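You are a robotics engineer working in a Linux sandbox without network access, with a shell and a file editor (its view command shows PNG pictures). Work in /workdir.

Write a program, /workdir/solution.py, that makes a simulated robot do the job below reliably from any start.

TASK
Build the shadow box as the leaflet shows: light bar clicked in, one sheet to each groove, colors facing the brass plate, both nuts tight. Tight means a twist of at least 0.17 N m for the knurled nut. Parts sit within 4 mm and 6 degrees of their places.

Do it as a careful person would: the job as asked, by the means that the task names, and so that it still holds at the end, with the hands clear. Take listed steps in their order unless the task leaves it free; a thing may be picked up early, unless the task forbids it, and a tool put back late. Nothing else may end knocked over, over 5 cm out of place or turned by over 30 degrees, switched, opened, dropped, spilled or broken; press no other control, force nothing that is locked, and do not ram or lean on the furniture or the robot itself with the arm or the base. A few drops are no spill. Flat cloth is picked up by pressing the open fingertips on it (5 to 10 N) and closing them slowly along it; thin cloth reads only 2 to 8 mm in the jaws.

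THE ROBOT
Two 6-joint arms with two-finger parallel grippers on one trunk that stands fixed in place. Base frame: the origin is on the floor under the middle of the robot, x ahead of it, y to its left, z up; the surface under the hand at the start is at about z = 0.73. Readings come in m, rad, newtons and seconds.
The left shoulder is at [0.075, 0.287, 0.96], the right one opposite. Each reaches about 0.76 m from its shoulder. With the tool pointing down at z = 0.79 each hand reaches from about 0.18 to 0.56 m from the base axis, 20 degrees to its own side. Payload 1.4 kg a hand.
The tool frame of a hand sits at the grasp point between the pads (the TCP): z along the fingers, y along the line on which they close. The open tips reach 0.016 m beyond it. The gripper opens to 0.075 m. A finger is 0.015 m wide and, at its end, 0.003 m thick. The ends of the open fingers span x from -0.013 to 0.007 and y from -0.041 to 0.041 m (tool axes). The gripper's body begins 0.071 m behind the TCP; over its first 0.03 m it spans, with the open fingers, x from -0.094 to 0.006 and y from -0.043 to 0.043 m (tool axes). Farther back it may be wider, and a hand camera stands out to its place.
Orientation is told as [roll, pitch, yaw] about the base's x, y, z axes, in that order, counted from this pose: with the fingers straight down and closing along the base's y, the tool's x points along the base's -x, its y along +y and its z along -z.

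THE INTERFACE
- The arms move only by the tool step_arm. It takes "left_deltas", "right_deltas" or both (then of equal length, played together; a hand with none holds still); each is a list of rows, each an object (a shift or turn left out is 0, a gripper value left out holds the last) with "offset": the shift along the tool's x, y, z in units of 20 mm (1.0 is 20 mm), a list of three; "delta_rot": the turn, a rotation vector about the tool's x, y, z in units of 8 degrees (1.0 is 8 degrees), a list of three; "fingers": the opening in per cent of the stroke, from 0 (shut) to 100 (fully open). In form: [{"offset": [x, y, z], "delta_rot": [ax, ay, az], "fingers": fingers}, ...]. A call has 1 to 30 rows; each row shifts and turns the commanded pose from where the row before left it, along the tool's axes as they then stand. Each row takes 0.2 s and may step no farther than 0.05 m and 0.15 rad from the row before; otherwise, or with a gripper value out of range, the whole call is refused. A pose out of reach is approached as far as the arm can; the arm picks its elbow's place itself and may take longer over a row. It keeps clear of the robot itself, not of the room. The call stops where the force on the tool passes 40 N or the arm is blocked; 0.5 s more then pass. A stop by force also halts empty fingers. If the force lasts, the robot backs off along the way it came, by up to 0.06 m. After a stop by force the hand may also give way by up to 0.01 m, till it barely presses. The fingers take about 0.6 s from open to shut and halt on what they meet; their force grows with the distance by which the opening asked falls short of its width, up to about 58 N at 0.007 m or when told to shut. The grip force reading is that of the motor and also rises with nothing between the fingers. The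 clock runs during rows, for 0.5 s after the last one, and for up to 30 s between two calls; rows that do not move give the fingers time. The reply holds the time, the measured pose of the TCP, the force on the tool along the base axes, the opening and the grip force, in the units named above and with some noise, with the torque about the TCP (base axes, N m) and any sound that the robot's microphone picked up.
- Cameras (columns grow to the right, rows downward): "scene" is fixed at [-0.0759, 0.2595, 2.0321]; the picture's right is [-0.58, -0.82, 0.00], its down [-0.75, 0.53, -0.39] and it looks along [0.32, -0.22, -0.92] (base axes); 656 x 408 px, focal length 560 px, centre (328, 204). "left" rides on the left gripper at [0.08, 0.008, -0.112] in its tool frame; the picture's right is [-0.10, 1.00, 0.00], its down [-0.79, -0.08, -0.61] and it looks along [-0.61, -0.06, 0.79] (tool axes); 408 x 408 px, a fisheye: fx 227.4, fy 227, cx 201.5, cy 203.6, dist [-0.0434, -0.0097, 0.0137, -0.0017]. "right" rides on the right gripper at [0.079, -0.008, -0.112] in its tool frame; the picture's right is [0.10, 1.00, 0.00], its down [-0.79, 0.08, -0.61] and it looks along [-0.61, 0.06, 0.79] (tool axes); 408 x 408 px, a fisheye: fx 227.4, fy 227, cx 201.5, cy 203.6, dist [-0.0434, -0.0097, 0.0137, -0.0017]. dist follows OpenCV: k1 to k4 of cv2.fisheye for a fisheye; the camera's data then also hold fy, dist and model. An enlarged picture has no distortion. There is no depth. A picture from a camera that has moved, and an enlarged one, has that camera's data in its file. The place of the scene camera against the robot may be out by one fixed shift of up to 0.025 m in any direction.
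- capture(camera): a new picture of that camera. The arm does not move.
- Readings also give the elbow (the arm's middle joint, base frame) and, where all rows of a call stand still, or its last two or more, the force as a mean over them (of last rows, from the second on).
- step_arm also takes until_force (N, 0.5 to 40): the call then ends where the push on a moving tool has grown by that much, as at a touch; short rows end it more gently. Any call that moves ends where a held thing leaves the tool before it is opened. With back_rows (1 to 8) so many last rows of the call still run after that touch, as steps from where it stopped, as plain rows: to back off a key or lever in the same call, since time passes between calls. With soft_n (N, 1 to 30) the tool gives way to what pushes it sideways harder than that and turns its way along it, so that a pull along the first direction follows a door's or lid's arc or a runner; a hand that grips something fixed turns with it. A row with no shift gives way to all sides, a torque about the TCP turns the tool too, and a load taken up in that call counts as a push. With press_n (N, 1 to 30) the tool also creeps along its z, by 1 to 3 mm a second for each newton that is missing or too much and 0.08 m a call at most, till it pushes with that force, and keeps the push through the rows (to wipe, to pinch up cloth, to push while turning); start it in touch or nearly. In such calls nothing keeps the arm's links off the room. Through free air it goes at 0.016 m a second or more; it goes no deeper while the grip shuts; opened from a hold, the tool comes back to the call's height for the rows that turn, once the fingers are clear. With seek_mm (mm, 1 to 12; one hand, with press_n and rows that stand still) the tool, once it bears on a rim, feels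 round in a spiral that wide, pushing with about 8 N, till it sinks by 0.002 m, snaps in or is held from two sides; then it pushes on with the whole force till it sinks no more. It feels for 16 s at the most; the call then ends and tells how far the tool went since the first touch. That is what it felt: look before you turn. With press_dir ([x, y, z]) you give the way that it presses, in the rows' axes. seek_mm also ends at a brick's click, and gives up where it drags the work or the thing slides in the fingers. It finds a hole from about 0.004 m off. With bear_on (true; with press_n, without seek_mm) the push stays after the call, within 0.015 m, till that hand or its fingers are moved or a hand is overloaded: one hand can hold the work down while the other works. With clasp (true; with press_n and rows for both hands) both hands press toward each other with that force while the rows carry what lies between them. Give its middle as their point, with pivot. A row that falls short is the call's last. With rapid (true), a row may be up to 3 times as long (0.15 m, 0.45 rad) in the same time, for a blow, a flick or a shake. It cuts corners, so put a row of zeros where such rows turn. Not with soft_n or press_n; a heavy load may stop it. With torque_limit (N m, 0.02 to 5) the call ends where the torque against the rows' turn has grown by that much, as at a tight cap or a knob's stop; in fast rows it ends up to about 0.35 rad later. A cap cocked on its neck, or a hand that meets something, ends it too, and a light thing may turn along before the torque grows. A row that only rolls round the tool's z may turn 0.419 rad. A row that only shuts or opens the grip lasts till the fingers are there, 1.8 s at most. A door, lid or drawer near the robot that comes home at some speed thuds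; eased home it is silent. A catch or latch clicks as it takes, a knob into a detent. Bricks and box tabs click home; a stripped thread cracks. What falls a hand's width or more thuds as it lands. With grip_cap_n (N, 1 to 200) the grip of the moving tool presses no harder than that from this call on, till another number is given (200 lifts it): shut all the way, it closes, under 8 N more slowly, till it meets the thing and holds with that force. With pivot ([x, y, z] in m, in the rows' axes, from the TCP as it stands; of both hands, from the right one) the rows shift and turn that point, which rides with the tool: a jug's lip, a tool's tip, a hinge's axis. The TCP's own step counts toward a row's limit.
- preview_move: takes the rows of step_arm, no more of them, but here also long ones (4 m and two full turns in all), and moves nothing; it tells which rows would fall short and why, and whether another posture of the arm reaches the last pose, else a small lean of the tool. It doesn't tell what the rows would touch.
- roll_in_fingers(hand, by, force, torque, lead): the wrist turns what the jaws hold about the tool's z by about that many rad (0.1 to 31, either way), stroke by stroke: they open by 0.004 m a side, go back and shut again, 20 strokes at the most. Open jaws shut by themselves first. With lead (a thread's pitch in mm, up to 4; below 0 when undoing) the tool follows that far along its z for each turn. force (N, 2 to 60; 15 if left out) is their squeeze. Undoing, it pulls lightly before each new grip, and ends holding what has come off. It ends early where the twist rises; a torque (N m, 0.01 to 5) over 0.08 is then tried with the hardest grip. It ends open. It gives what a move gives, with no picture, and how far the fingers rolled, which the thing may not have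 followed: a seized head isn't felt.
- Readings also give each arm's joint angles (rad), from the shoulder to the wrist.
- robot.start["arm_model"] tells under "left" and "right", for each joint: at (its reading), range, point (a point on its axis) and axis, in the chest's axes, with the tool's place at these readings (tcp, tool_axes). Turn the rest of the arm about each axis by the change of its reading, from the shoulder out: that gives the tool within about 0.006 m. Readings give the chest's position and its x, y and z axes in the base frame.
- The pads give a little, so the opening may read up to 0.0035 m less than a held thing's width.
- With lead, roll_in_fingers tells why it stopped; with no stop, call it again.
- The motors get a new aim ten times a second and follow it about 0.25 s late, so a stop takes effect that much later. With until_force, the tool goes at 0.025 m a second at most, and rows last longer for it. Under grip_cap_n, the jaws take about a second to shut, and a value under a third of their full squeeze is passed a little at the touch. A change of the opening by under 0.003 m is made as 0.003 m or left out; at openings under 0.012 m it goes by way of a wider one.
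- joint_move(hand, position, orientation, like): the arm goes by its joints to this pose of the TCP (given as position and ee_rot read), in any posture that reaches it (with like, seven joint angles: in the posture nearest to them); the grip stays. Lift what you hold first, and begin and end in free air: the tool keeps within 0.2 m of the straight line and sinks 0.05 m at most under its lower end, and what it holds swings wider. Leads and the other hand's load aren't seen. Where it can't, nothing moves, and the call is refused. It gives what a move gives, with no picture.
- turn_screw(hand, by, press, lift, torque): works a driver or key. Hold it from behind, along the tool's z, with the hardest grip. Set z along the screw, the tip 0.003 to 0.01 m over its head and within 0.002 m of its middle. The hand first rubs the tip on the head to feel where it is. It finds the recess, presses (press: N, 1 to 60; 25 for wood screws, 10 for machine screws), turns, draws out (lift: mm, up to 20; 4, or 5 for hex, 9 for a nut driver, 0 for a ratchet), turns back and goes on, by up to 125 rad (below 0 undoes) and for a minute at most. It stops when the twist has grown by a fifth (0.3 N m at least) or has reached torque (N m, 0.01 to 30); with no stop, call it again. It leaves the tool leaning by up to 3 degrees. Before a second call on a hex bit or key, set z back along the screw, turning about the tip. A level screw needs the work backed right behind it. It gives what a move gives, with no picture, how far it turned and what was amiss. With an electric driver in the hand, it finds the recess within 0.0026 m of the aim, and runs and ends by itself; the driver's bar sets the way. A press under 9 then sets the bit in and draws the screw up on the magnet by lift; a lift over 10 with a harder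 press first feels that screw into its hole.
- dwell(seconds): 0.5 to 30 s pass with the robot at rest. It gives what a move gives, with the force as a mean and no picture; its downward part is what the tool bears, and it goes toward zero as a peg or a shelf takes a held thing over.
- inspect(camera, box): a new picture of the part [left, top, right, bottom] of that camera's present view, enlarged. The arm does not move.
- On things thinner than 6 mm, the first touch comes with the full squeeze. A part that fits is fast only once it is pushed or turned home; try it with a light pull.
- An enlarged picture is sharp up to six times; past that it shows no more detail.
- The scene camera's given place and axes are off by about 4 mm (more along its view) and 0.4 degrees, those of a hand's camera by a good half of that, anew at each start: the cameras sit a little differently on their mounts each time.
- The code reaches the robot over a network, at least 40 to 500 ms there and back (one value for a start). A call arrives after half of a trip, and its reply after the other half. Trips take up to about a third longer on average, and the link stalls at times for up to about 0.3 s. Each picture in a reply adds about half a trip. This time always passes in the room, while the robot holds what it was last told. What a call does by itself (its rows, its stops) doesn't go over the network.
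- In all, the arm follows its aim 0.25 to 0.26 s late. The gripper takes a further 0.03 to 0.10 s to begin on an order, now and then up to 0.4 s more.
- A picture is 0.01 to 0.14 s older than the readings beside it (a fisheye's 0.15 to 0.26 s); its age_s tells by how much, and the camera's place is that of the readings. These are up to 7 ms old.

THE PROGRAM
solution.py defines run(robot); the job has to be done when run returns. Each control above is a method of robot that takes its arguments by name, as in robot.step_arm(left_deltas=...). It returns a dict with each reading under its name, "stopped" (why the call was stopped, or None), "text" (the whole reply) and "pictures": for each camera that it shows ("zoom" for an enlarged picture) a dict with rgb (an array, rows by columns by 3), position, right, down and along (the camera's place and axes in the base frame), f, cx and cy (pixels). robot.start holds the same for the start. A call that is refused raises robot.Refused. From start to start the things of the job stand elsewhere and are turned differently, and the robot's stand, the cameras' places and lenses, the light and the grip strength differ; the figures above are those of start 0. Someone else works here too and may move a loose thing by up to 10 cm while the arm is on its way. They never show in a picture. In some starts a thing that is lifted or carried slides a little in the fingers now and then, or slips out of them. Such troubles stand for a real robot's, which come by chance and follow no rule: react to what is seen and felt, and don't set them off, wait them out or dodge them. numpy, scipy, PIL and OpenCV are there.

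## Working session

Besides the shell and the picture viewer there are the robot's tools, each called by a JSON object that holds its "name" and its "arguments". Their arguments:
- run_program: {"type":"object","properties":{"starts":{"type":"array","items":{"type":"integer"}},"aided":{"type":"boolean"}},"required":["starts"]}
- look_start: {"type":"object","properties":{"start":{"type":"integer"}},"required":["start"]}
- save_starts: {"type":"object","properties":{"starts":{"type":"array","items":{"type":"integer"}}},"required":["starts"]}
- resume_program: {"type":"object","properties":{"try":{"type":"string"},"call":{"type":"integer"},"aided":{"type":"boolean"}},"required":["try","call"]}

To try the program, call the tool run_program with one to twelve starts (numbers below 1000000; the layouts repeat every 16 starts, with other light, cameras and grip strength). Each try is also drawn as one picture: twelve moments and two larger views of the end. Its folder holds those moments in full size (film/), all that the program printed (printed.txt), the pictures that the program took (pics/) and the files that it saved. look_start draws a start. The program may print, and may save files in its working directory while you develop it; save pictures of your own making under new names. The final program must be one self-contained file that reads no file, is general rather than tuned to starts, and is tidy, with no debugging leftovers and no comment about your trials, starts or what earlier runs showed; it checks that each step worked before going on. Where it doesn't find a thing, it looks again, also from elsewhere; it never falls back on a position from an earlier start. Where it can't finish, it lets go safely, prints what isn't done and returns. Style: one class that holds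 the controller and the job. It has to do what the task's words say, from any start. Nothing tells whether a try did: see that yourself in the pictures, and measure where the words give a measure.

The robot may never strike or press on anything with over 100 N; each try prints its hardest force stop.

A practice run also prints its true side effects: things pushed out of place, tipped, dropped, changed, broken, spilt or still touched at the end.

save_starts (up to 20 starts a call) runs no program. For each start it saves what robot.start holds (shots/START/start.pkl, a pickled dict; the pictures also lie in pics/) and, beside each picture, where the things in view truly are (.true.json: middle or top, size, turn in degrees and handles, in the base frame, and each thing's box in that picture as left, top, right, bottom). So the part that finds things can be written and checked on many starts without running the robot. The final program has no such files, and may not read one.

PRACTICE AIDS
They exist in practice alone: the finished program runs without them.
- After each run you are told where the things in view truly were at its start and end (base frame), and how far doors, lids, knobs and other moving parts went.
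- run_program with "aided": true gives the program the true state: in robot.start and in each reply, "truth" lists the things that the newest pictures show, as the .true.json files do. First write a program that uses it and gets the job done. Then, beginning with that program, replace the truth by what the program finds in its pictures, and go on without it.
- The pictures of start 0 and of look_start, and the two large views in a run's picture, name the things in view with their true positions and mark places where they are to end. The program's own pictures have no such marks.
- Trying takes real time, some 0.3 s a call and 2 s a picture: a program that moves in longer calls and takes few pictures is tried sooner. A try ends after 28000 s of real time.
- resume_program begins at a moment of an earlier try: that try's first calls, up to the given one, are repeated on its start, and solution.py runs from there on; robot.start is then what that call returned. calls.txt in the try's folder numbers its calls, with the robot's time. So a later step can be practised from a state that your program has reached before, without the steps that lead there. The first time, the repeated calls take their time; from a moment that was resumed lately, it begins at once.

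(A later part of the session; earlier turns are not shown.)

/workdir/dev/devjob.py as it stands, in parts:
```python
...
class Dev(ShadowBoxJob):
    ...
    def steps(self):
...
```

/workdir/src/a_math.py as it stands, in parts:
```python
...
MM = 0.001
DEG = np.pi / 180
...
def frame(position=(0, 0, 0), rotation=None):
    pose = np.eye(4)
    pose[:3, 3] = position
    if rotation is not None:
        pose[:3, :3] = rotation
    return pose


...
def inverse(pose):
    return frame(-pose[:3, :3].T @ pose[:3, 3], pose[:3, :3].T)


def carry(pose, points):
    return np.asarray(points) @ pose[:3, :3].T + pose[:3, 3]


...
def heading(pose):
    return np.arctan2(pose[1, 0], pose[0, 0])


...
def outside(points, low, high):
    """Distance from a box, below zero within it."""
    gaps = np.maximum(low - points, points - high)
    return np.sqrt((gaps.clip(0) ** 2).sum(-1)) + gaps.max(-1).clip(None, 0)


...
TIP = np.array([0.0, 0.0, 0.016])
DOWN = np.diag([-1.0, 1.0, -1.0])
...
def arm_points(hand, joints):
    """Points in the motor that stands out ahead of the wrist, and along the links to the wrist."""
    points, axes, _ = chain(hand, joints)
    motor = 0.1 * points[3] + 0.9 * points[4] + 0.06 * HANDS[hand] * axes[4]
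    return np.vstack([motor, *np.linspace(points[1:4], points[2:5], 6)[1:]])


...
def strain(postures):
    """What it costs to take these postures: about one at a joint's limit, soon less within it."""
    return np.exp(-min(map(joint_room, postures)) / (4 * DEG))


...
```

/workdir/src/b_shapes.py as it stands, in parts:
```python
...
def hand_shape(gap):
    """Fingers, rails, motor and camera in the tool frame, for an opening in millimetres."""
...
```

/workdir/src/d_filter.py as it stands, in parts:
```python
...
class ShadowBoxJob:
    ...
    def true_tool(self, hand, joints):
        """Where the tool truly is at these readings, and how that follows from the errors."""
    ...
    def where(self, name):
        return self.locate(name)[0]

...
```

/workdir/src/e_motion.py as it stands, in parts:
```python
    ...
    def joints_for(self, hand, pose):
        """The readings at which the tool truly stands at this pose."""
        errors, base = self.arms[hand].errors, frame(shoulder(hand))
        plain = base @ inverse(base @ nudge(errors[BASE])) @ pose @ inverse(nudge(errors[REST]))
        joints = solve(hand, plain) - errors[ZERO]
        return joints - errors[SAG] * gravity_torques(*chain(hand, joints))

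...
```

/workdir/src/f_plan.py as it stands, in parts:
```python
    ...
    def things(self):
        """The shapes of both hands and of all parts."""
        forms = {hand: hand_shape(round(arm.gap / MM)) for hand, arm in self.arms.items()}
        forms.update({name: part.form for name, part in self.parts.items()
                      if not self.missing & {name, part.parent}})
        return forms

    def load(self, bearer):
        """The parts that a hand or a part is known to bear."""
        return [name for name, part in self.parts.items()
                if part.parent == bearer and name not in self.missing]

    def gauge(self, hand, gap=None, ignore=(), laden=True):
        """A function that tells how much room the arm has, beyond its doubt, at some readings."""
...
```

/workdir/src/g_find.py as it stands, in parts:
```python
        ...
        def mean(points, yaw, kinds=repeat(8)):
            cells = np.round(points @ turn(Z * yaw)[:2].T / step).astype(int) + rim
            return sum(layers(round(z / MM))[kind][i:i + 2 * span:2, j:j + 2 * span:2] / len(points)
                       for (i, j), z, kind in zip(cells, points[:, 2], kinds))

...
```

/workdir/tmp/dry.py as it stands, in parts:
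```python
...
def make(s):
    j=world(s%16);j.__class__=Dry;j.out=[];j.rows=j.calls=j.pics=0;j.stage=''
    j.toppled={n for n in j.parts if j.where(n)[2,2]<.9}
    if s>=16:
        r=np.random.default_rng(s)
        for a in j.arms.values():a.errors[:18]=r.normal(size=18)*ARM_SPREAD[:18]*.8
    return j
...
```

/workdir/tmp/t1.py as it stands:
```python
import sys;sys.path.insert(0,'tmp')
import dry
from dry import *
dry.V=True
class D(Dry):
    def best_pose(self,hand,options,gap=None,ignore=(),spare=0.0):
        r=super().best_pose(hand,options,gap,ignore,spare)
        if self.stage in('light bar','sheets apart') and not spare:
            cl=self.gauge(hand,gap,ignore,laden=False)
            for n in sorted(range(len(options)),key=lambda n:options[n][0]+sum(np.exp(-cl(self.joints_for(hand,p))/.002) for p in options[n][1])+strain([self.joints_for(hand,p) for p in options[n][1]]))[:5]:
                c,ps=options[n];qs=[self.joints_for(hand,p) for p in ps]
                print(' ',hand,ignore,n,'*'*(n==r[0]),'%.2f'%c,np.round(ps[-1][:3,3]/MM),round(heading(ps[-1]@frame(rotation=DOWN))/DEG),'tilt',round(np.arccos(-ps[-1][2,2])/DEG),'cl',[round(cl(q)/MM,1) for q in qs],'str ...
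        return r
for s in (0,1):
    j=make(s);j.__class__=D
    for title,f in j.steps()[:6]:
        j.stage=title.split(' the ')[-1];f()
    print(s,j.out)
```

```bash
cd /workdir && cat src/h_hold.py src/i_seat.py src/k_main.py
```

```text
    # ------------------------------------------------------------ taking hold

    def holds(self, hand, name):
        """Tells if the fingers' gap is the part's width, whichever way it is held."""
        form = self.parts[name].form
        closing = self.where(hand)[:3, 1] @ self.where(name)[:3, :3]
        width = np.ptp(form.corners[:, 2]) if abs(closing[2]) > 0.9 else form.width
        return max(width - 3.5 * MM, 0.6 * MM) < self.arms[hand].gap < width + 2 * MM

    def take_hold(self, hand, name, grasp, gap, way=Z, start=0.035):
        """Brings the open fingers round a part, looking at it on the way, and shuts them."""
        way = self.where(name)[:3, :3] @ way
        strays = [(name, spread(k, k, k, 0.7 * k, 0.7 * k, 0.7 * k)) for k in (6, 10, 14)
                  if name in self.strayed | self.toppled]
        self.grip(hand, gap)
        self.travel(hand, frame(start * way) @ self.where(name) @ grasp)
        heights = [start, *np.arange(0.022, start, 0.03)[::-1], 0]
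        for leg in zip(heights, heights[1:]):
            doubt = 4 if leg[1] else 1
            self.loosen(name, spread(doubt, doubt, doubt / 4, yaw=doubt / 2))
            if not self.look(hand, name, strays=strays):
                raise Setback(f"the {name} is not where it was", name)
            self.glide(hand, *[frame(height * way) @ self.where(name) @ grasp for height in leg],
                       pace=0.008)
        self.grip(hand, 0)
        if not self.holds(hand, name):
            self.grip(hand, gap)
            raise Setback(f"the fingers have missed the {name}", name)

    def take_over(self, hand, name, grasp):
        """Enters a part as held: the pads have centred and squared it."""
        askew = twist_of(inverse(self.where(hand)) @ self.where(name) @ grasp)
        self.put(name, nudge(askew * (1, 0, 1, 0, 1, 0)) @ inverse(grasp), spread(), hand)
        self.loosen(name, spread(1, 0.3, 1, 0.5, 1.5, 1))
        self.unlearn(hand, WEIGHT, 0.0, 1.0)
        self.arms[hand].origin = self.where(hand)
        self.relax(hand)

    def attach(self, name, parent, doubt):
        self.put(name, inverse(self.where(parent)) @ self.where(name), doubt, parent)

    def relax(self, hand):
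        """Takes the strain out of an arm that has been held back."""
        self.play(hand, [self.arms[hand].joints])

    def rise(self, hand, height):
        """Goes up as far as the arm reaches, and takes a load out from under the robot's shelf."""
        outward = [SHELF_FRONT + 0.035 - self.outline(name)[:, 0].min() for name in self.load(hand)]
        poses = [spot(max([0, *outward]), 0, h) @ self.where(hand)
                 for h in np.arange(height, 0.025, -0.01)]
        self.glide(hand, next((pose for pose in poses if self.reaches(hand, pose, 0.04)), poses[-1]))

    def take(self, name, hand, plans, gap, height, makeshift=()):
        """Picks a part up, with the given hand if it may; returns the hand and the part's place.

        For either hand, plans lists the (cost, grasp, place) to choose from.
        """
        self.begin(name)
        if name in self.toppled:
            self.set_right(name, plans, gap, height, makeshift)
        part, here, plinth = self.parts[name], self.where(name), self.where("plinth")
        held = part.parent in HANDS
        hand = part.parent if held else hand if part.parent == "plinth" else self.nearer_hand(name)
        self.park(OTHER[hand])
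        plans = plans(hand)
        if held:
            plans = [(cost + 5 * np.linalg.norm(twist_of(part.pose @ grasp)[3:]), inverse(part.pose),
                      place) for cost, grasp, place in plans]
        options = [(cost - 0.1 * here[:3, 0] @ (plinth @ place)[:3, 0],
                    [pose @ grasp for pose in (here, lifted(here, 0.035), plinth @ place,
                                               lifted(plinth @ place, height))][2 * held:])
                   for cost, grasp, place in plans]
        _, grasp, place = plans[self.best_pose(hand, options, gap - 6 * MM, [name])[0]]
        if not held:
            self.take_hold(hand, name, grasp, gap)
            self.take_over(hand, name, grasp)
            if height:
                self.rise(hand, height)
        return hand, place

    # ------------------------------------------------------------ righting what has toppled

    def set_right(self, name, plans, gap, height, makeshift):
        """Gets a toppled part into a proper grasp, if need be by way of a makeshift one."""
        self.park_both()
        plinth, proper = self.where("plinth"), {hand: [] for hand in HANDS}
        for hand in HANDS:
            for cost, grasp, place in plans(hand):
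                option = cost, [lifted(plinth @ place, h) @ grasp for h in (0, height)]
                proper[hand].append((self.best_pose(hand, [option], gap - 6 * MM, [name])[1], grasp))
        if self.parts[name].parent not in HANDS:
            self.take_up(name, proper, makeshift, max(gap + 4 * MM, 28 * MM * (name not in SHEETS)))
        if name in self.toppled:
            self.pass_on(name, proper, gap)

    def take_up(self, name, proper, makeshift, gap):
        """Picks a toppled part up with whichever hand and grasp get round it."""
        self.find_front(self.nearer_hand(name), name)
        self.park_both()
        here, choices = self.where(name), []
        jaws = TIP - 2 * MM * Z + np.outer(np.linspace(-0.5, 0.5, 7) * gap, Y)
        for hand in HANDS:
            plans = [(cost + abs(lean) / 20, grasp, grasp @ about_tips(X * lean * DEG))
                     for cost, grasp in proper[hand] + [(1.5, grasp) for grasp in makeshift]
                     for lean in ([0] if name in LOOSE else (0, -15, 15, -30, 30))]
            pinched = self.taken(np.array([carry(here @ plan[2], jaws) for plan in plans]), name)
            options = [(cost + 10 * other.any(), [here @ pose, here @ pose @ spot(z=-0.035)])
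                       for (cost, _, pose), other in zip(plans, pinched)]
            number, cost = self.best_pose(hand, options, gap - 4 * MM, [name])
            choices.append((cost, hand, *plans[number][1:]))
        cost, hand, grasp, pose = min(choices, key=lambda choice: choice[0])
        if cost > 20:
            raise Setback(f"the fingers do not get round the {name}", name)
        self.take_hold(hand, name, pose, gap, -pose[:3, 2])
        self.take_over(hand, name, grasp)
        if any(grasp is other for _, other in proper[hand]):
            self.toppled.remove(name)
        self.rise(hand, 0.1)

    def meet(self, giver, name, grasp):
        """Holds a part out so that the other hand has room to take it by a grasp."""
        taker, hold, options = OTHER[giver], self.parts[name].pose, []
        centre = carry(hold, self.parts[name].form.corners.mean(0))
        for axes in Rotation.random(3000, self.rng).as_matrix():
            tool = frame((0.38, 0, 1.02), axes) @ frame(-centre)
            other = tool @ hold @ grasp
            inward = HANDS[giver] * (tool - other)[1, 2] + (tool + other)[2, 2]
            if inward < 0:
                postures = [self.joints_for(taker, other @ spot(z=z)) for z in (0, -0.075)]
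                arms = arm_points(giver, self.joints_for(giver, tool)), arm_points(taker, postures[0])
                wrists = np.vstack([links[-1] for links in arms])
                crowding = np.exp(max(0.17 - cdist(*arms).min(), 0.18 - wrists[:, 0].min()) / 0.015)
                options.append((inward / 2 + 3 * strain(postures) + crowding,
                                [tool, tool @ spot(z=-0.04)]))
        self.park(taker)
        self.travel(giver, options[self.best_pose(giver, options)[0]][1][0])

    def pass_on(self, name, proper, gap):
        """Hands a part over to the other hand, which takes it by one of its proper grasps."""
        giver, hold = self.parts[name].parent, self.parts[name].pose
        taker, hands = OTHER[giver], (self.things()[giver], hand_shape(round(gap / MM)))
        costs = [cost + np.exp(1 - room_between(*hands, hold @ grasp) / (5 * MM))
                 for cost, grasp in proper[taker]]
        grasp = proper[taker][np.argmin(costs)][1]
        self.meet(giver, name, grasp)
        self.take_hold(taker, name, grasp, gap, start=0.075)
        self.take_over(taker, name, grasp)
        self.toppled.remove(name)
        self.grip(giver, self.arms[giver].gap + 0.014)
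        self.glide(giver, self.where(giver) @ spot(z=-0.04))
        self.park_both()

    # ------------------------------------------------------------ sliding things over the table

    def haul(self, hand, poses):
        """Moves against friction in short legs, each led by the level force that the last took."""
        arm, last = self.arms[hand], self.where(hand)
        for pose in [*poses, poses[-1]]:
            count = int(np.linalg.norm((pose - last)[:3, 3]) / 0.022) + 1
            for k in range(count):
                give = (screws(hand, arm.joints) / STIFFNESS).T
                load = np.linalg.lstsq(give, arm.wish - arm.joints, rcond=1e-3)[0]
                lead = (give @ (load * (1, 1, 0, 1, 1, 1))).clip(-0.15, 0.15)
                goal = self.joints_for(hand, lifted(between(last, pose, (k + 1) / count), MM))
                self.play(hand, np.linspace(arm.wish, goal + 0.8 * lead, 4)[1:], free=False)
            last = pose

    def drag(self, hand, name, grasp, poses):
        """Pinches a wall of a thing and slides the thing through these poses."""
        gap = self.parts[name].form.width + 5.5 * MM
        self.take_hold(hand, name, grasp, gap)
        self.attach(name, hand, spread(1, 1, 1, 1, 1, 1))
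        try:
            self.haul(hand, [pose @ grasp for pose in poses])
        finally:
            pose = self.where(name)
            self.put(name, spot(*pose[:2, 3], TABLE, heading(pose)), spread(5, 5, yaw=4))
            self.relax(hand)
            self.grip(hand, gap)
        self.rise(hand, 0.035)
        if not self.look(hand, name):
            raise Setback(f"the {name} has not come along", name)

    def face_plinth(self):
        """Turns the plinth's brass plate to the robot, where both hands reach all of it."""
        x, y, _ = self.middle
        goal = spot(max(0.28, x - 0.135), y - np.clip(y, -0.02, 0.02), TABLE, -np.pi / 2)
        for _ in range(5):
            self.find_plinth()
            pose = self.where("plinth")
            angle = wrap(heading(goal) - heading(pose))
            if abs(angle) < 6 * DEG and np.linalg.norm((pose - goal)[:3, 3]) < 0.015:
                return
            plans = []
            for hand in HANDS:
                ways = []
                for side, midway, share in product(both(1), (0.33, 0.36, 0.39, 0.42), (1, 0.5)):
                    grasp = pinch((-20 * side, 50.8, 20.7), np.pi / 2 * (1 - side))
                    poses = [spot(max(midway, x - 0.12), y, TABLE, heading(pose) + share * angle * k)
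                             for k in np.linspace(0, 1, 9)] + [goal] * (share == 1)
                    ways.append((1 - share + abs(midway - pose[0, 3]), grasp, poses))
                options = [(cost, [lifted(p @ grasp, 0.01) for p in (lifted(pose, 0.025), pose, *poses)])
                           for cost, grasp, poses in ways]
                number, cost = self.best_pose(hand, options, 0.028, ["plinth"])
                plans.append((cost, hand, *ways[number][1:]))
            _, hand, grasp, poses = min(plans, key=lambda plan: plan[0])
            self.park(OTHER[hand])
            self.drag(hand, "plinth", grasp, poses)
        raise Setback("the plinth does not turn", "plinth")

    def slide_tray(self, hand, distance):
        """Slides a hand's tray away from the robot by its rim, or toward it."""
        name = TRAYS[hand]
        self.begin(name, hand)
        start = self.where(name)
        goal = spot(distance) @ start
        grasps = [pinch((x, y, 5.5), yaw) for x in (0, -30, 30, -56, 56, -90, 90) for y in both(158.1)
                  for yaw in (0, np.pi)]
        poses = [lifted(start, 0.035), start, between(start, goal, 0.5), goal]
        options = [(abs(grasp[0, 3]) * 10 + 0.3 * ((start @ grasp - start)[0, 3] * distance < 0),
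                    [pose @ grasp for pose in poses]) for grasp in grasps]
        grasp = grasps[self.best_pose(hand, options, 9 * MM, [name])[0]]
        try:
            self.drag(hand, name, grasp, [goal])
        finally:
            self.slid[hand] += (self.where(name) - start)[0, 3]

    def fetch_tray(self, hand, nearest):
        """Brings a tray to where its hand reaches the racks."""
        x = self.where(TRAYS[hand])[0, 3]
        if not nearest - 0.012 < x < 0.425:
            self.slide_tray(hand, np.clip(x, nearest, 0.41) - x)

    def return_trays(self):
        for hand in HANDS:
            while abs(self.slid[hand]) > 0.03:
                self.slide_tray(hand, -self.slid[hand])
        self.park_both()

    # ------------------------------------------------------------ setting in

    def foot(self, name):
        corners = self.parts[name].form.corners
        return corners[corners[:, 2] < MM]

    def off_place(self, name, place):
        """How far a part's foot is beside and above its place on the plinth."""
        foot = self.foot(name)
        shifts = carry(inverse(self.where("plinth") @ place) @ self.where(name), foot) - foot
        return np.linalg.norm(shifts[:, :2], axis=1).max(), shifts[:, 2].mean()

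    def over(self, name, place, height=0.0):
        """The tool's pose that holds a part over its place on the plinth."""
        return lifted(self.where("plinth") @ place, height) @ inverse(self.parts[name].pose)

    def sight(self, name, stray, views=2):
        """Measures a part against the plinth; of two cameras, the first has the better view."""
        self.loosen("plinth", spread(1, 1, yaw=0.5))
        middle = carry(self.where(name), self.foot(name)).mean(0)
        about = np.vstack([self.outline(name), middle + 0.06 * np.vstack([COMPASS, Z, -Z])])
        strays, seen = [(name, stray), ("plinth", spread(6, 6, yaw=3))], 0
        for camera in self.cameras * 2:
            if seen < min(views, len(self.cameras)):
                seen += self.look(camera, name, *self.woodwork("plinth", name), about=about,
                                  strays=strays * (camera == self.cameras[0]))
        if not seen:
            raise Setback(f"the {name} is not seen over its place", name, "plinth")

    def sight_load(self, name):
        if not self.holds(self.parts[name].parent, name):
            raise Setback(f"the {name} has slipped from the fingers", name)
        self.loosen(name, spread(0.5, 0.2, 0.5, 0.4, 0.7, 0.3))
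        self.sight(name, spread(7, 0.2, 5, 0.5, 4, 3))

    def post_cameras(self, hand, name, place, yaws):
        """Lets the other hand watch a part's foot at a place, if it can face one of the yaws."""
        foot = carry(self.where("plinth") @ place, self.foot(name))
        spots = np.vstack(np.linspace(foot, foot.mean(0), 4)[:3])
        watching = len(yaws) and self.watch(OTHER[hand], spots, yaws)
        self.cameras = [OTHER[hand], hand] if watching else [hand]

    def bring(self, hand, name, place, rim, yaws=()):
        """Carries a part over its place, and measures it there."""
        poses = [self.over(name, place, rim + height * MM) for height in (35, 30, 25, 20, 15)]
        self.travel(hand, next((p for p in poses if self.reaches(hand, p, 0.06)), poses[-1]))
        self.post_cameras(hand, name, lifted(place, rim + 8 * MM), yaws)
        self.sight_load(name)

    def dab(self, hand, name, place, rim, toe):
        """Tries a part on an opening; a toe goes in first and is drawn to its end of the slot."""
        def tipped(angle, inset, depth):
            tilt = frame(toe - inset * MM * unit(toe)) @ spin(np.cross(Z, unit(toe)) * angle * DEG)
            return lifted(place, rim - depth * MM) @ tilt @ frame(-toe)

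        self.glide(hand, self.over(name, tipped(2, 1.5, -3)))
        if self.off_place(name, tipped(2, 1.5, -3))[0] < 1.8 * MM:
            moves = (2, 1.5, 3), (2, -1.5, 3.5), (1, -1.5, 4), (0, 0, 7)
            self.glide(hand, *[self.over(name, tipped(*move)) for move in moves], pace=2 * MM,
                       free=False)
        beside, above = self.off_place(name, place)
        return beside < 8 * MM and above < max(rim - 4.5 * MM, 2.5 * MM)

    def sink(self, hand, name, place, height):
        """Lowers a part to a height over its place, and tells if it has got there."""
        self.glide(hand, self.over(name, place, height), pace=6 * MM, free=False)
        return self.off_place(name, place)[1] < height + 5 * MM

    def enter(self, hand, name, place, rim, toe=0 * Z, stages=()):
        """Works a part into an opening, whose rim it meets at this height, and on down by stages."""
        for attempt in range(24):
            if attempt % 3 == 0:
                self.glide(hand, self.over(name, place, rim + 8 * MM))
                self.sight_load(name)
            if self.dab(hand, name, place, rim, toe * (-1) ** (attempt // 6)):
                if all(self.sink(hand, name, place, height * MM) for height in stages):
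                    return
        raise Setback(f"the {name} does not go in")

    def press(self, hand, name, place, force):
        """Pushes a part down on its place and returns how high above it the part stays."""
        self.sink(hand, name, place, 0)
        self.play(hand, [self.arms[hand].wish] * 3, free=False, push=-force * Z)
        return self.off_place(name, place)[1]

    def stir(self, hand, name, place):
        """Lowers a part, and leads it round ever more widely while it is caught on a ledge."""
        home = self.over(name, place, -1.5 * MM)
        for radius in (0, 3, 6, 9, 12):
            circle = [spot(x * MM, y * MM) @ home for x, y, _ in ring(0, 0, 0, radius, 8) if radius]
            self.glide(hand, *circle, home, pace=6 * MM, free=False)
            if self.off_place(name, place)[1] < 2.5 * MM:
                break

    def confirm(self, name, place, aside, height):
        beside, above = self.off_place(name, place)
        if beside > aside or above > height:
            raise Setback(f"the {name} is not in its place")

    def let_go(self, hand, name, place, gap, doubt):
        self.relax(hand)
        self.put(name, place, doubt, "plinth")
        self.grip(hand, gap)
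        self.unlearn(hand, WEIGHT, 0.0, 0.3)
        self.rise(hand, 0.04)

    def leave(self, hand, name, place, gap, doubt):
        """Lets go of a part that is home, and sees that it stays there."""
        self.let_go(hand, name, place, gap, doubt)
        self.sight(name, spread(3, 3, 5, 1, 2, 1), views=1)
        self.confirm(name, place, 4 * MM, 2.5 * MM)
        self.put(name, place, doubt, "plinth")
        self.stand_back(OTHER[hand])

    def set_down(self, hand, name, place, gap):
        """Stands a part where the other hand reaches it."""
        self.bring(hand, name, place, 0)
        self.glide(hand, self.over(name, place, 5 * MM))
        self.glide(hand, self.over(name, place, -4 * MM), pace=2 * MM, free=False)
        self.let_go(hand, name, place, gap, spread(2, 2, yaw=2))
        self.park(hand)

    # ------------------------------------------------------------ the whole job

    def steps(self):
        return [("find the parts", self.survey),
                ("turn the plinth", self.face_plinth),
                ("click in the light bar", self.fit_bar),
                *[(f"set in the {hand} side", partial(self.fit_side, hand)) for hand in ("right", "left")],
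                ("tell the sheets apart", self.sort_trays),
                *[(f"slide in the {name}", partial(self.fit_sheet, name)) for name in SHEETS],
                ("put on the lid", self.fit_lid),
                ("start the right nut", partial(self.start_nut, "right")),
                ("run down the right nut", partial(self.screw, "right", 2 * MM)),
                ("start the left nut", partial(self.start_nut, "left")),
                ("tighten the nuts", self.tighten_nuts),
                ("put the trays back", self.return_trays)]

    def recover(self, lost):
        """Draws the hands clear after a setback, and notes what has to be looked for again."""
        for hand in HANDS:
            self.relax(hand)
            for name in self.load(hand):
                if not self.holds(hand, name):
                    self.attach(name, None, spread())
                    lost += (name,)
            with suppress(Setback):
                self.come_clear(hand)
        for name in lost:
            parent = self.parts[name].parent
            if parent in BASES:
                self.missing.add(parent)
            if parent is None or (parent in BASES and "plinth" not in lost
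                                  and name in (*LOOSE, *self.strayed)):
                self.missing.add(name)
            if name not in BASES:
                self.strayed.add(name)

    def attempt(self, step):
        """Tries a step a few times, and tells if it has worked."""
        lost = None
        for _ in range(5):
            try:
                if lost is not None:
                    self.recover(lost)
                step()
                return True
            except Setback as setback:
                print(f"Setback: {setback}.")
                lost = setback.lost
        return False

    def give_up(self, hand):
        """Sets a load down where it was taken from, and moves the hand out of the way."""
        arm = self.arms[hand]
        for name in self.load(hand):
            with suppress(Setback):
                self.travel(hand, lifted(arm.origin, 0.04))
                self.glide(hand, arm.origin, pace=4 * MM, free=False)
            self.attach(name, None, spread())
        self.grip(hand, arm.gap + 0.012)
        self.stand_back(hand)

    def run(self):
        steps = self.steps()
        while steps and self.attempt(steps[0][1]):
            steps.pop(0)
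        if steps:
            for hand in HANDS:
                self.give_up(hand)
            print("Not done: " + ", ".join(title for title, _ in steps) + ".")
        else:
            print("The shadow box is built.")


def run(robot):
    ShadowBoxJob(robot).run()
```

```bash
cd /workdir && sed -i "s/'\*'\*(n==r\[0\])/'*'*int(n==r[0])/" tmp/t1.py && time python3 tmp/t1.py 2>&1 | tail -60
```

```text
  right ['light bar'] 30 * -0.06 [315. -44. 817.] 90 tilt 0 cl [np.float64(4.5), np.float64(9.0), np.float64(4.0), np.float64(13.2)] strain 0.01
  right ['light bar'] 1  0.14 [315. -44. 817.] 90 tilt 0 cl [np.float64(4.5), np.float64(9.0), np.float64(4.0), np.float64(13.2)] strain 0.01
  right ['light bar'] 20  0.10 [315. -26. 817.] 90 tilt 10 cl [np.float64(5.1), np.float64(9.0), np.float64(2.8), np.float64(7.0)] strain 0.01
  right ['light bar'] 32  0.14 [315. -46. 817.] 90 tilt 10 cl [np.float64(4.9), np.float64(9.0), np.float64(2.8), np.float64(12.7)] strain 0.01
  right ['light bar'] 15  0.30 [315. -26. 817.] 90 tilt 10 cl [np.float64(5.1), np.float64(9.0), np.float64(2.8), np.float64(7.0)] strain 0.01
  left ['paper tray'] 23 * 0.90 [503. 330. 751.] 90 tilt 0 cl [np.float64(-4.5), np.float64(-5.3), np.float64(-1.0), np.float64(1.5)] strain 0.00
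  left ['paper tray'] 15  0.56 [503. 296. 751.] 90 tilt 0 cl [np.float64(-5.1), np.float64(-5.3), np.float64(-1.4), np.float64(1.5)] strain 0.00
  left ['paper tray'] 7  0.30 [503. 270. 751.] 90 tilt 0 cl [np.float64(-5.8), np.float64(-6.0), np.float64(-1.8), np.float64(0.2)] strain 0.00
  left ['paper tray'] 22  0.90 [503. 330. 751.] -90 tilt 0 cl [np.float64(-17.2), np.float64(-17.2), np.float64(-17.5), np.float64(-21.2)] strain 0.00
  left ['paper tray'] 3  0.00 [503. 240. 751.] 90 tilt 0 cl [np.float64(-19.5), np.float64(-19.5), np.float64(-19.8), np.float64(-19.9)] strain 0.00
0 ['part 100/68/29/0.5', 'ligh none', 'righ -75/38/36/1.0', 'left 75/38/36/1.0', '!tight paper tray -5.3', 'paper tray at [-90. 158.]', 'shee -0/53/23/1.0', 'shee 0/53/23/1.0']
  right ['light bar'] 30 * -0.06 [315. -20. 817.] 90 tilt 0 cl [np.float64(1.4), np.float64(7.0), np.float64(4.0), np.float64(13.2)] strain 0.00
  right ['light bar'] 20  0.10 [315.  -3. 817.] 90 tilt 10 cl [np.float64(2.1), np.float64(6.7), np.float64(2.8), np.float64(7.0)] strain 0.00
  right ['light bar'] 1  0.14 [315. -20. 817.] 90 tilt 0 cl [np.float64(1.4), np.float64(7.0), np.float64(4.0), np.float64(13.2)] strain 0.00
  right ['light bar'] 32  0.14 [315. -23. 817.] 90 tilt 10 cl [np.float64(1.9), np.float64(6.7), np.float64(2.8), np.float64(12.7)] strain 0.00
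  right ['light bar'] 15  0.30 [315.  -3. 817.] 90 tilt 10 cl [np.float64(2.1), np.float64(6.7), np.float64(2.8), np.float64(7.0)] strain 0.00
1 ['part -65/68/29/0.7', 'ligh none', 'righ -90/23/36/1.0', 'left 75/38/36/1.0', 'shee -0/53/23/1.0', 'shee 0/53/23/1.0']
real	0m31.764s
user	0m31.899s
sys	0m0.032s
```

```bash
cd /workdir && cat > tmp/t1.py <<'E'
import sys;sys.path.insert(0,'tmp')
import dry
from dry import *
dry.V=True
class D(Dry):
    def best_pose(self,hand,options,gap=None,ignore=(),spare=0.0):
        r=super().best_pose(hand,options,gap,ignore,spare)
        if self.stage in('light bar',) and spare and not self.done:
            self.done=True
            cl=self.gauge(hand,gap,ignore,laden=False)
            for n in sorted(range(len(options)),key=lambda n:options[n][0]+sum(np.exp((spare-cl(self.joints_for(hand,p)))/.002) for p in options[n][1])+strain([self.joints_for(hand,p) for p in options[n][1]]))[:6]:
                c,ps=options[n];qs=[self.joints_for(hand,p) for p in ps]
                print(' ',hand,n,'*'*int(n==r[0]),'%.2f'%c,np.round(ps[-1][:3,3]/MM),round(heading(ps[-1]@frame(rotation=DOWN))/DEG),'tilt',round(np.arccos(-ps[-1][2,2])/DEG),'cl',[float(round(cl(q)/MM,1)) for q in qs],'strain %.2f'%strain(qs))
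            print('  lowest cost',[(round(float(options[n][0]),2),round(float(cl(self.joints_for(hand,options[n][1][0]))/MM))) for n in np.argsort([o[0] for o in options])[:14]])
            print('  right motor',np.round(arm_points('right',self.arms['right'].joints)[0]/MM),'tool',np.round(self.where('right')[:3,3]/MM))
        return r
for s in (0,1,2):
    j=make(s);j.__class__=D;j.done=False
    for title,f in j.steps()[:3]:
        j.stage=title.split(' the ')[-1];f()
    print(s,j.out)
E
python3 tmp/t1.py; grep -h -A6 'click in' runs/053_start49/log.txt | head -60
```

```text
  left 8 * 1.14 [198.  83. 929.] -45 tilt 30 cl [10.8] strain 0.01
  left 59  6.39 [257. 163. 883.] -75 tilt 45 cl [-2.8] strain 0.05
  left 35  6.19 [211. 142. 883.] -60 tilt 45 cl [-5.6] strain 0.20
  left 32  1.76 [230. 110. 929.] -60 tilt 30 cl [-10.6] strain 0.01
  left 11  5.99 [172. 109. 883.] -45 tilt 45 cl [-10.8] strain 0.19
  left 34  5.91 [243.  86. 855.] -60 tilt 45 cl [-18.1] strain 0.12
  lowest cost [(0.47, -36), (0.62, -59), (0.72, -58), (0.77, -67), (0.86, -29), (0.87, -70), (0.92, -53), (0.96, -31), (1.01, -73), (1.07, -77), (1.11, -74), (1.14, 11), (1.16, -37), (1.24, -69)]
  right motor [354.  46. 990.] tool [315. -44. 816.]
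0 ['part 100/68/29/0.5', 'ligh none']
  left 8 * 1.14 [198. 106. 929.] -45 tilt 30 cl [9.4] strain 0.01
  left 59  2.22 [257. 187. 883.] -75 tilt 45 cl [4.2] strain 0.05
  left 35  2.02 [210. 165. 883.] -60 tilt 45 cl [-10.0] strain 0.21
  left 32  1.76 [229. 133. 929.] -60 tilt 30 cl [-11.9] strain 0.01
  left 20  1.24 [174.  72. 929.] -30 tilt 30 cl [-12.3] strain 0.00
  left 11  5.99 [171. 132. 883.] -45 tilt 45 cl [-14.8] strain 0.25
  lowest cost [(0.47, -36), (0.62, -56), (0.72, -59), (0.77, -67), (0.86, -30), (0.87, -68), (0.92, -52), (0.96, -31), (1.01, -70), (1.07, -78), (1.09, -33), (1.11, -72), (1.14, 9), (1.16, -31)]
  right motor [352.  71. 990.] tool [315. -20. 816.]
1 ['part -65/68/29/0.7', 'ligh none']
  left 8 * 1.14 [198.  70. 929.] -45 tilt 30 cl [12.0] strain 0.01
  left 59  6.39 [258. 150. 882.] -75 tilt 45 cl [-1.8] strain 0.05
  left 35  2.02 [211. 129. 882.] -60 tilt 45 cl [-3.6] strain 0.18
  left 32  1.76 [230.  97. 929.] -60 tilt 30 cl [-9.6] strain 0.01
  left 11  5.99 [172.  96. 882.] -45 tilt 45 cl [-11.6] strain 0.16
  left 34  1.33 [243.  73. 854.] -60 tilt 45 cl [-17.9] strain 0.10
  lowest cost [(0.47, -37), (0.62, -60), (0.72, -57), (0.77, -67), (0.86, -29), (0.87, -70), (0.92, -53), (0.96, -31), (1.01, -74), (1.07, -77), (1.09, -32), (1.11, -75), (1.14, 12), (1.16, -39)]
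  right motor [355.  31. 990.] tool [315. -58. 817.]
2 ['part 53/38/23/0.7', '!tight light bar 0.5', 'ligh -45/38/36/1.0']
== click in the light bar: checkpoint 156 t=265 cpu=17
 move#157 right rows 23 at [ 211 -440 1020] lag [ 0.9  0.5 -0.6 -0.3 -0.2  0.1] F [ 2.  -0.6  0.6] Tz 0.03 gap 13.8
 grip left 26.0 -> 26.0 (0 N)
 move#159 left rows 19 at [508 212 897] lag [ 0.8 -0.1  1.1  0.2  0.1 -0.1] F [-3.6  1.2 -1.1] Tz -0.04 gap 26.0
 see[62] left q0.84 n222 s1.4 right side [ 4.8 -2.5 -1.7] [-0.01  0.09 -0.29] 
 move#161 left rows 7 at [503 207 879] lag [-1.4 -0.4 -2.9 -0.1  0.1  0. ] F [-1.6  0.7 -0.5] Tz 0.01 gap 26.0
 see[63] left q0.83 n258 s0.9 right side [0.5 0.2 0.1] [ 0.1  -0.1   0.15] 
```

```bash
cd /workdir && cat > tmp/t1.py <<'E'
import sys;sys.path.insert(0,'tmp')
import dry
from dry import *
dry.V=True
def why(j,hand,q,gap,ignore):
    body=carry(j.true_tool(hand,q)[0],hand_shape(round(gap/MM)).skin);b0=hand_shape(round(gap/MM)).skin
    L=arm_points(hand,q);pts=np.vstack([body,L]);m=np.r_[.5*MM+.04*np.linalg.norm(b0-TIP,axis=1),np.full(len(L),.045)]
    res=[]
    W=[(k,np.eye(4),np.array([v])) for k,v in j.furniture.items()]+[(n,inverse(j.where(n)),f.boxes) for n,f in j.things().items() if n not in (hand,*ignore)]
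    for n,back,boxes in W:
        g=outside(carry(back,pts)[:,None],boxes[:,0],boxes[:,1]).min(1)-m;k=g.argmin()
        res.append((round(float(g[k])/MM,1),n,'link%d'%(k-len(body)) if k>=len(body) else str(np.round(b0[k]/MM))))
    return sorted(res)[:2]
class D(Dry):
    def best_pose(self,hand,options,gap=None,ignore=(),spare=0.0):
        r=super().best_pose(hand,options,gap,ignore,spare)
        if self.stage in('sheets apart',) and not spare:
            cl=self.gauge(hand,gap,ignore,laden=False)
            print('tray',np.round(self.where(ignore[0])[:3,3]/MM),'plinth',np.round(self.where('plinth')[:3,3]/MM))
            for n in range(len(options)):
                c,ps=options[n];qs=[self.joints_for(hand,p) for p in ps]
                print(' ',n,'*'*int(n==r[0]),'%.2f'%c,np.round(ps[1][:3,3]/MM),round(heading(ps[-1]@frame(rotation=DOWN))/DEG),[round(float(cl(q)/MM)) for q in qs],'strain %.1f'%strain(qs),why(self,hand,qs[1],gap,ignore))
        return r
for s in (0,):
    j=make(s);j.__class__=D;j.done=False
    for title,f in j.steps()[:6]:
        j.stage=title.split(' the ')[-1];f()
    print(s,j.out)
E
python3 tmp/t1.py
```

```text
tray [310. 240. 730.] plinth [280. -24. 730.]
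  0  0.30 [152. 240. 751.] -90 [-45, -48, -41, -24] strain 0.3 [(-47.6, 'shelf', '[-52. -44. -81.]'), (-4.9, 'squirrel', '[-28.  36. -68.]')]
  1  0.30 [152. 240. 751.] 90 [-45, -47, -41, -24] strain 1.2 [(-47.4, 'shelf', '[-35.  44. -81.]'), (-6.4, 'squirrel', '[-97. -36. -68.]')]
  2  0.00 [468. 240. 751.] -90 [-39, -39, -56, -74] strain 0.0 [(-38.7, 'leaflet', 'link0'), (-5.8, 'cat', '[-32. -33. -95.]')]
  3  0.00 [468. 240. 751.] 90 [-19, -19, -20, -20] strain 0.0 [(-19.5, 'leaflet', 'link0'), (-6.0, 'cat', '[-82.  33. -62.]')]
  4  0.60 [152. 270. 751.] -90 [-45, -48, -41, -24] strain 0.6 [(-47.6, 'shelf', '[-52. -44. -81.]'), (-5.5, 'squirrel', '[-62.  36. -68.]')]
  5  0.60 [152. 270. 751.] 90 [-45, -47, -41, -24] strain 1.2 [(-47.4, 'shelf', '[-35.  44. -81.]'), (-5.8, 'squirrel', '[-74. -36. -68.]')]
  6  0.30 [468. 270. 751.] -90 [-40, -40, -57, -75] strain 0.0 [(-39.6, 'leaflet', 'link0'), (-6.2, 'cat', '[-59. -33. -95.]')]
  7  0.30 [468. 270. 751.] 90 [-6, -6, -2, 0] strain 0.0 [(-6.0, 'cat', '[-82.  33. -62.]'), (4.6, 'table', '[ 7. -8. 16.]')]
  8  0.60 [152. 210. 751.] -90 [-45, -48, -41, -24] strain 0.2 [(-47.6, 'shelf', '[-52. -44. -81.]'), (-4.8, 'squirrel', '[  7.  36. -68.]')]
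  9  0.60 [152. 210. 751.] 90 [-45, -47, -41, -24] strain 0.9 [(-47.4, 'shelf', '[-35.  44. -81.]'), (-6.4, 'squirrel', '[-97. -36. -68.]')]
  10  0.30 [468. 210. 751.] -90 [-38, -38, -55, -73] strain 0.0 [(-37.6, 'leaflet', 'link0'), (-5.6, 'cat', '[  8. -33. -95.]')]
  11  0.30 [468. 210. 751.] 90 [-40, -40, -54, -54] strain 0.0 [(-40.2, 'leaflet', 'link0'), (-6.0, 'cat', '[-82.  33. -62.]')]
  12  0.86 [152. 296. 751.] -90 [-45, -48, -41, -24] strain 0.9 [(-47.6, 'shelf', '[-52. -44. -81.]'), (-6.3, 'squirrel', '[-91.  36. -68.]')]
  13  0.86 [152. 296. 751.] 90 [-45, -47, -41, -24] strain 1.0 [(-47.4, 'shelf', '[-35.  44. -81.]'), (-5.4, 'squirrel', '[-57. -36. -68.]')]
  14  0.56 [468. 296. 751.] -90 [-40, -40, -56, -56] strain 0.0 [(-40.2, 'leaflet', 'link0'), (-6.8, 'cat', '[-86. -33. -95.]')]
  15  0.56 [468. 296. 751.] 90 [-5, -5, -1, 1] strain 0.0 [(-5.3, 'cat', '[-55.  33. -62.]'), (4.6, 'table', '[ 7. -8. 16.]')]
  16  0.86 [152. 184. 751.] -90 [-45, -48, -41, -24] strain 0.1 [(-47.6, 'shelf', '[-52. -44. -81.]'), (4.6, 'table', '[ 7. -8. 16.]')]
  17  0.86 [152. 184. 751.] 90 [-45, -47, -41, -24] strain 12.5 [(-47.4, 'shelf', '[-35.  44. -81.]'), (-6.4, 'squirrel', '[-97. -36. -68.]')]
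  18  0.56 [468. 184. 751.] -90 [-36, -36, -54, -72] strain 0.0 [(-36.5, 'leaflet', 'link0'), (4.5, 'cat', '[  8. -33. -95.]')]
  19  0.56 [468. 184. 751.] 90 [-40, -40, -57, -75] strain 0.0 [(-39.7, 'leaflet', 'link0'), (-6.0, 'cat', '[-82.  33. -62.]')]
  20  1.20 [152. 330. 751.] -90 [-45, -48, -41, -24] strain 1.2 [(-47.6, 'shelf', '[-52. -44. -81.]'), (-6.4, 'squirrel', '[-97.  36. -68.]')]
  21  1.20 [152. 330. 751.] 90 [-45, -47, -40, -23] strain 0.6 [(-47.4, 'shelf', '[-35.  44. -81.]'), (-4.9, 'squirrel', '[ -1. -36. -62.]')]
  22  0.90 [468. 330. 751.] -90 [-17, -17, -17, -21] strain 0.0 [(-17.2, 'leaflet', 'link0'), (-7.0, 'cat', '[-95. -33. -95.]')]
  23 * 0.90 [468. 330. 751.] 90 [-5, -5, -1, 1] strain 0.0 [(-5.3, 'cat', '[  8.  33. -91.]'), (4.6, 'table', '[ 7. -8. 16.]')]
  24  1.20 [152. 150. 751.] -90 [-45, -48, -41, -24] strain 0.0 [(-47.6, 'shelf', '[-52. -44. -81.]'), (4.6, 'table', '[ 7. -8. 16.]')]
  25  1.20 [152. 150. 751.] 90 [-45, -47, -41, -24] strain 195.6 [(-47.4, 'shelf', '[-35.  44. -81.]'), (-6.4, 'squirrel', '[-97. -36. -68.]')]
  26  0.90 [468. 150. 751.] -90 [-35, -35, -53, -71] strain 0.0 [(-34.8, 'leaflet', 'link0'), (4.6, 'table', '[ 7. -8. 16.]')]
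  27  0.90 [468. 150. 751.] 90 [-39, -39, -56, -74] strain 0.0 [(-38.7, 'leaflet', 'link0'), (-6.0, 'cat', '[-82.  33. -62.]')]
0 ['part 100/68/29/0.5', 'ligh none', 'righ -75/38/36/1.0', 'left 75/38/36/1.0', '!tight paper tray -5.3', 'paper tray at [-90. 158.]', 'shee -0/53/23/1.0', 'shee 0/53/23/1.0']
```

```bash
cd /workdir && python3 - <<'E'
import json,glob
for s in range(16):
    fs=glob.glob('shots/%d/**/*scene.true.json'%s,recursive=True)
    d=json.load(open(fs[0]))
    d=d if isinstance(d,list) else d.get('things',d)
    if s==0: print([t.get('name') for t in d]); print([t for t in d if 'leaf' in t['name']])
    tr=[t for t in d if 'tray' in t['name']]
    lf=[t for t in d if 'leaf' in t['name']]
    print(s,[(t['name'],t.get('middle') or t.get('top'),t.get('turn')) for t in tr+lf])
E
grep -n -B3 -A3 "leant" runs/053_start58/*.txt | head -40
```

```text
['shadow box plinth', 'grooved side', 'grooved side', 'rabbit paper-cut', 'cat paper-cut', 'squirrel paper-cut', 'fir paper-cut', 'moon paper-cut', 'front pane', 'back board', 'shadow box lid', 'light bar', 'knurled nut', 'knurled nut', 'woodwork tray', 'paper-cut tray']
[]
0 [('woodwork tray', None, None), ('paper-cut tray', None, None)]
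1 [('woodwork tray', None, None), ('paper-cut tray', None, None)]
2 [('woodwork tray', None, None), ('paper-cut tray', None, None)]
3 [('paper-cut tray', None, None), ('woodwork tray', None, None)]
4 [('paper-cut tray', None, None), ('woodwork tray', None, None)]
5 [('woodwork tray', None, None), ('paper-cut tray', None, None)]
6 [('paper-cut tray', None, None), ('woodwork tray', None, None)]
7 [('paper-cut tray', None, None), ('woodwork tray', None, None)]
8 [('woodwork tray', None, None), ('paper-cut tray', None, None)]
9 [('woodwork tray', None, None), ('paper-cut tray', None, None)]
10 [('paper-cut tray', None, None), ('woodwork tray', None, None)]
11 [('woodwork tray', None, None), ('paper-cut tray', None, None)]
12 [('woodwork tray', None, None), ('paper-cut tray', None, None)]
13 [('paper-cut tray', None, None), ('woodwork tray', None, None)]
14 [('woodwork tray', None, None), ('paper-cut tray', None, None)]
15 [('woodwork tray', None, None), ('paper-cut tray', None, None)]
runs/053_start58/log.txt-364-   truth#329 moon paper-cut [370 276 791 -91   1]
runs/053_start58/log.txt-365-   truth#329 paper-cut tray [433 237 742 -91   0]
runs/053_start58/log.txt-366- move#329 left rows 3 at [259 179 753] lag [12.2 -3.1  1.  -0.7 -2.1 -1.2] F [ 4.1  0.4 -1.6] Tz -0.18 gap 3.8
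runs/053_start58/log.txt:367:   #330 step_arm: the left forearm leant on something, up to 5 N
runs/053_start58/log.txt-368- move#330 left rows 3 at [257 179 753] lag [15.2 -4.8  1.5 -1.  -2.6 -1.4] F [ 3.6  0.2 -2.3] Tz -0.26 gap 3.8
runs/053_start58/log.txt-369- move#331 left rows 1 at [259 179 753] lag [ 2.2  0.1 -0.1 -0.  -0.4 -0.1] F [ 0.2  0.2 -2.5] Tz -0.13 gap 3.8
runs/053_start58/log.txt-370- grip left 9.3 -> 9.5 (0 N)
```

View /workdir/start0/pics/000_scene.png

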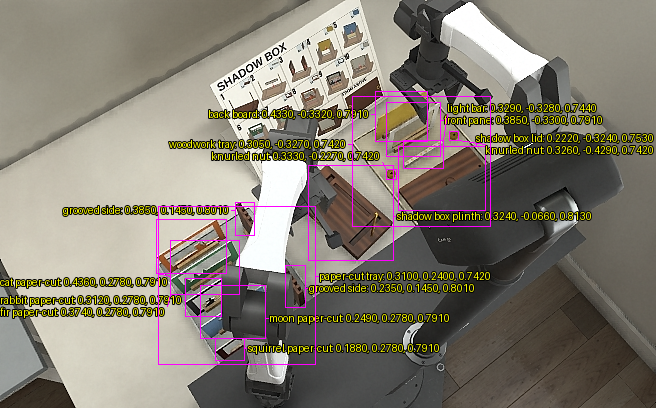

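```bash
cd /workdir && python3 - <<'E'
import json,glob,cv2,numpy as np
ims=[]
for s in (0,3,6,10):
    f=glob.glob('shots/%d/**/*scene.png'%s,recursive=True)[0]
    im=cv2.imread(f)[:230,150:450];im=cv2.resize(im,None,fx=2,fy=2,interpolation=cv2.INTER_CUBIC)
    for x in range(0,600,100):cv2.putText(im,str(150+x//2),(x,455),0,.4,(0,0,255));cv2.line(im,(x,430),(x,460),(0,0,255))
    for y in range(0,460,100):cv2.putText(im,str(y//2),(0,y+10),0,.4,(0,0,255));cv2.line(im,(0,y),(30,y),(0,0,255))
    ims.append(im)
cv2.imwrite('tmp/m.png',np.vstack([np.hstack(ims[:2]),np.hstack(ims[2:])]))
E
grep -n -i leaflet -r notes* dev/*.py 2>/dev/null | head
```

```text
dev/dbg.py:32:    job.furniture["leaflet"] = [(x + 0.225, y - 0.3, 0), (x + 0.5, y + 0.3, 1.0)]; job.missing = set()
dev/e8.py:18:    j.goto('right',P([.33,-.2,1.0],25,50));j.rest('right');j.tag='leaflet';j.photo('right',np.array([[c[0]+.3,c[1]+y,z] for y in(-.2,.2) for z in(.75,.98)]))
```

View /workdir/tmp/m.png

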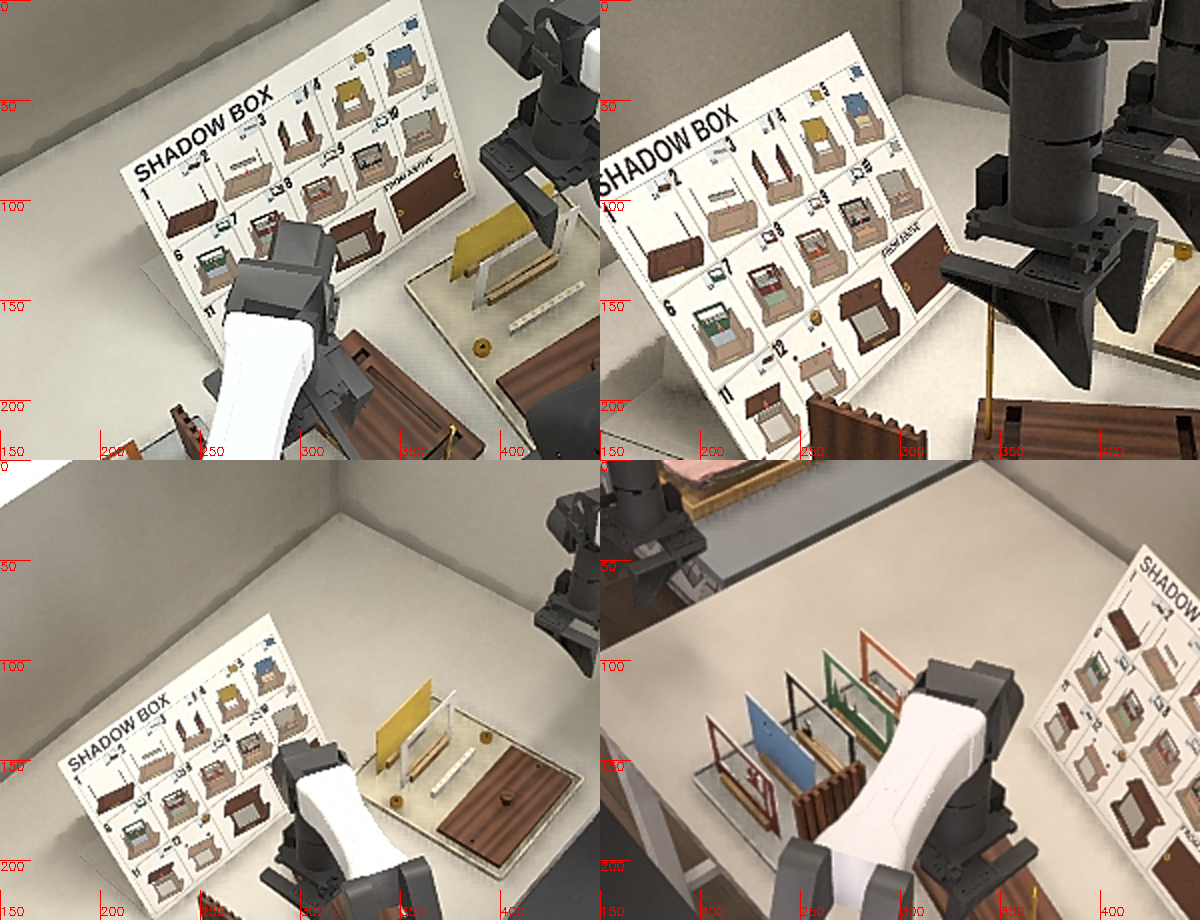

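```bash
cd /workdir && python3 - <<'E'
import json,glob,numpy as np
def ray(s,u,v):
    c=json.load(open(glob.glob('shots/%d/**/*scene.json'%s,recursive=True)[0]))
    return np.array(c['position']),np.array(c['along'])+np.array(c['right'])*(u-c['cx'])/c['f']+np.array(c['down'])*(v-c['cy'])/c['f']
for s,b,t in ((0,(388,99),(360,-1)),(6,(228,229),(178.5,151)),(10,(365,133),(421,42)),(3,(328,125),(274,15))):
    d=json.load(open(glob.glob('shots/%d/**/*scene.true.json'%s,recursive=True)[0]));d=d if isinstance(d,list) else d['things']
    tr=[x for x in d if 'tray' in x['name']];k=[k for k in tr[0] if 'pos' in k or 'mid' in k or 'cent' in k]
    m=np.mean([x[k[0]] for x in tr],0)
    o,r=ray(s,*b);B=o+r*(0.73-o[2])/r[2]
    o,r=ray(s,*t);T=o+r*(B[1]-o[1])/r[1]
    print(s,'bottom',np.round(B-m*(1,1,0),3),'top',np.round(T-m*(1,1,0),3), 'mid',m)
E
```

```text
0 bottom [ 0.227 -0.328  0.73 ] top [ 0.378 -0.328  0.975] mid [ 0.3075 -0.0435  0.742 ]
6 bottom [0.243 0.212 0.73 ] top [0.384 0.212 1.008] mid [ 0.4085 -0.006   0.742 ]
10 bottom [0.274 0.224 0.73 ] top [0.458 0.224 0.956] mid [ 0.46  -0.055  0.742]
3 bottom [ 0.281 -0.285  0.73 ] top [ 0.425 -0.285  0.976] mid [ 0.41  -0.055  0.742]
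```

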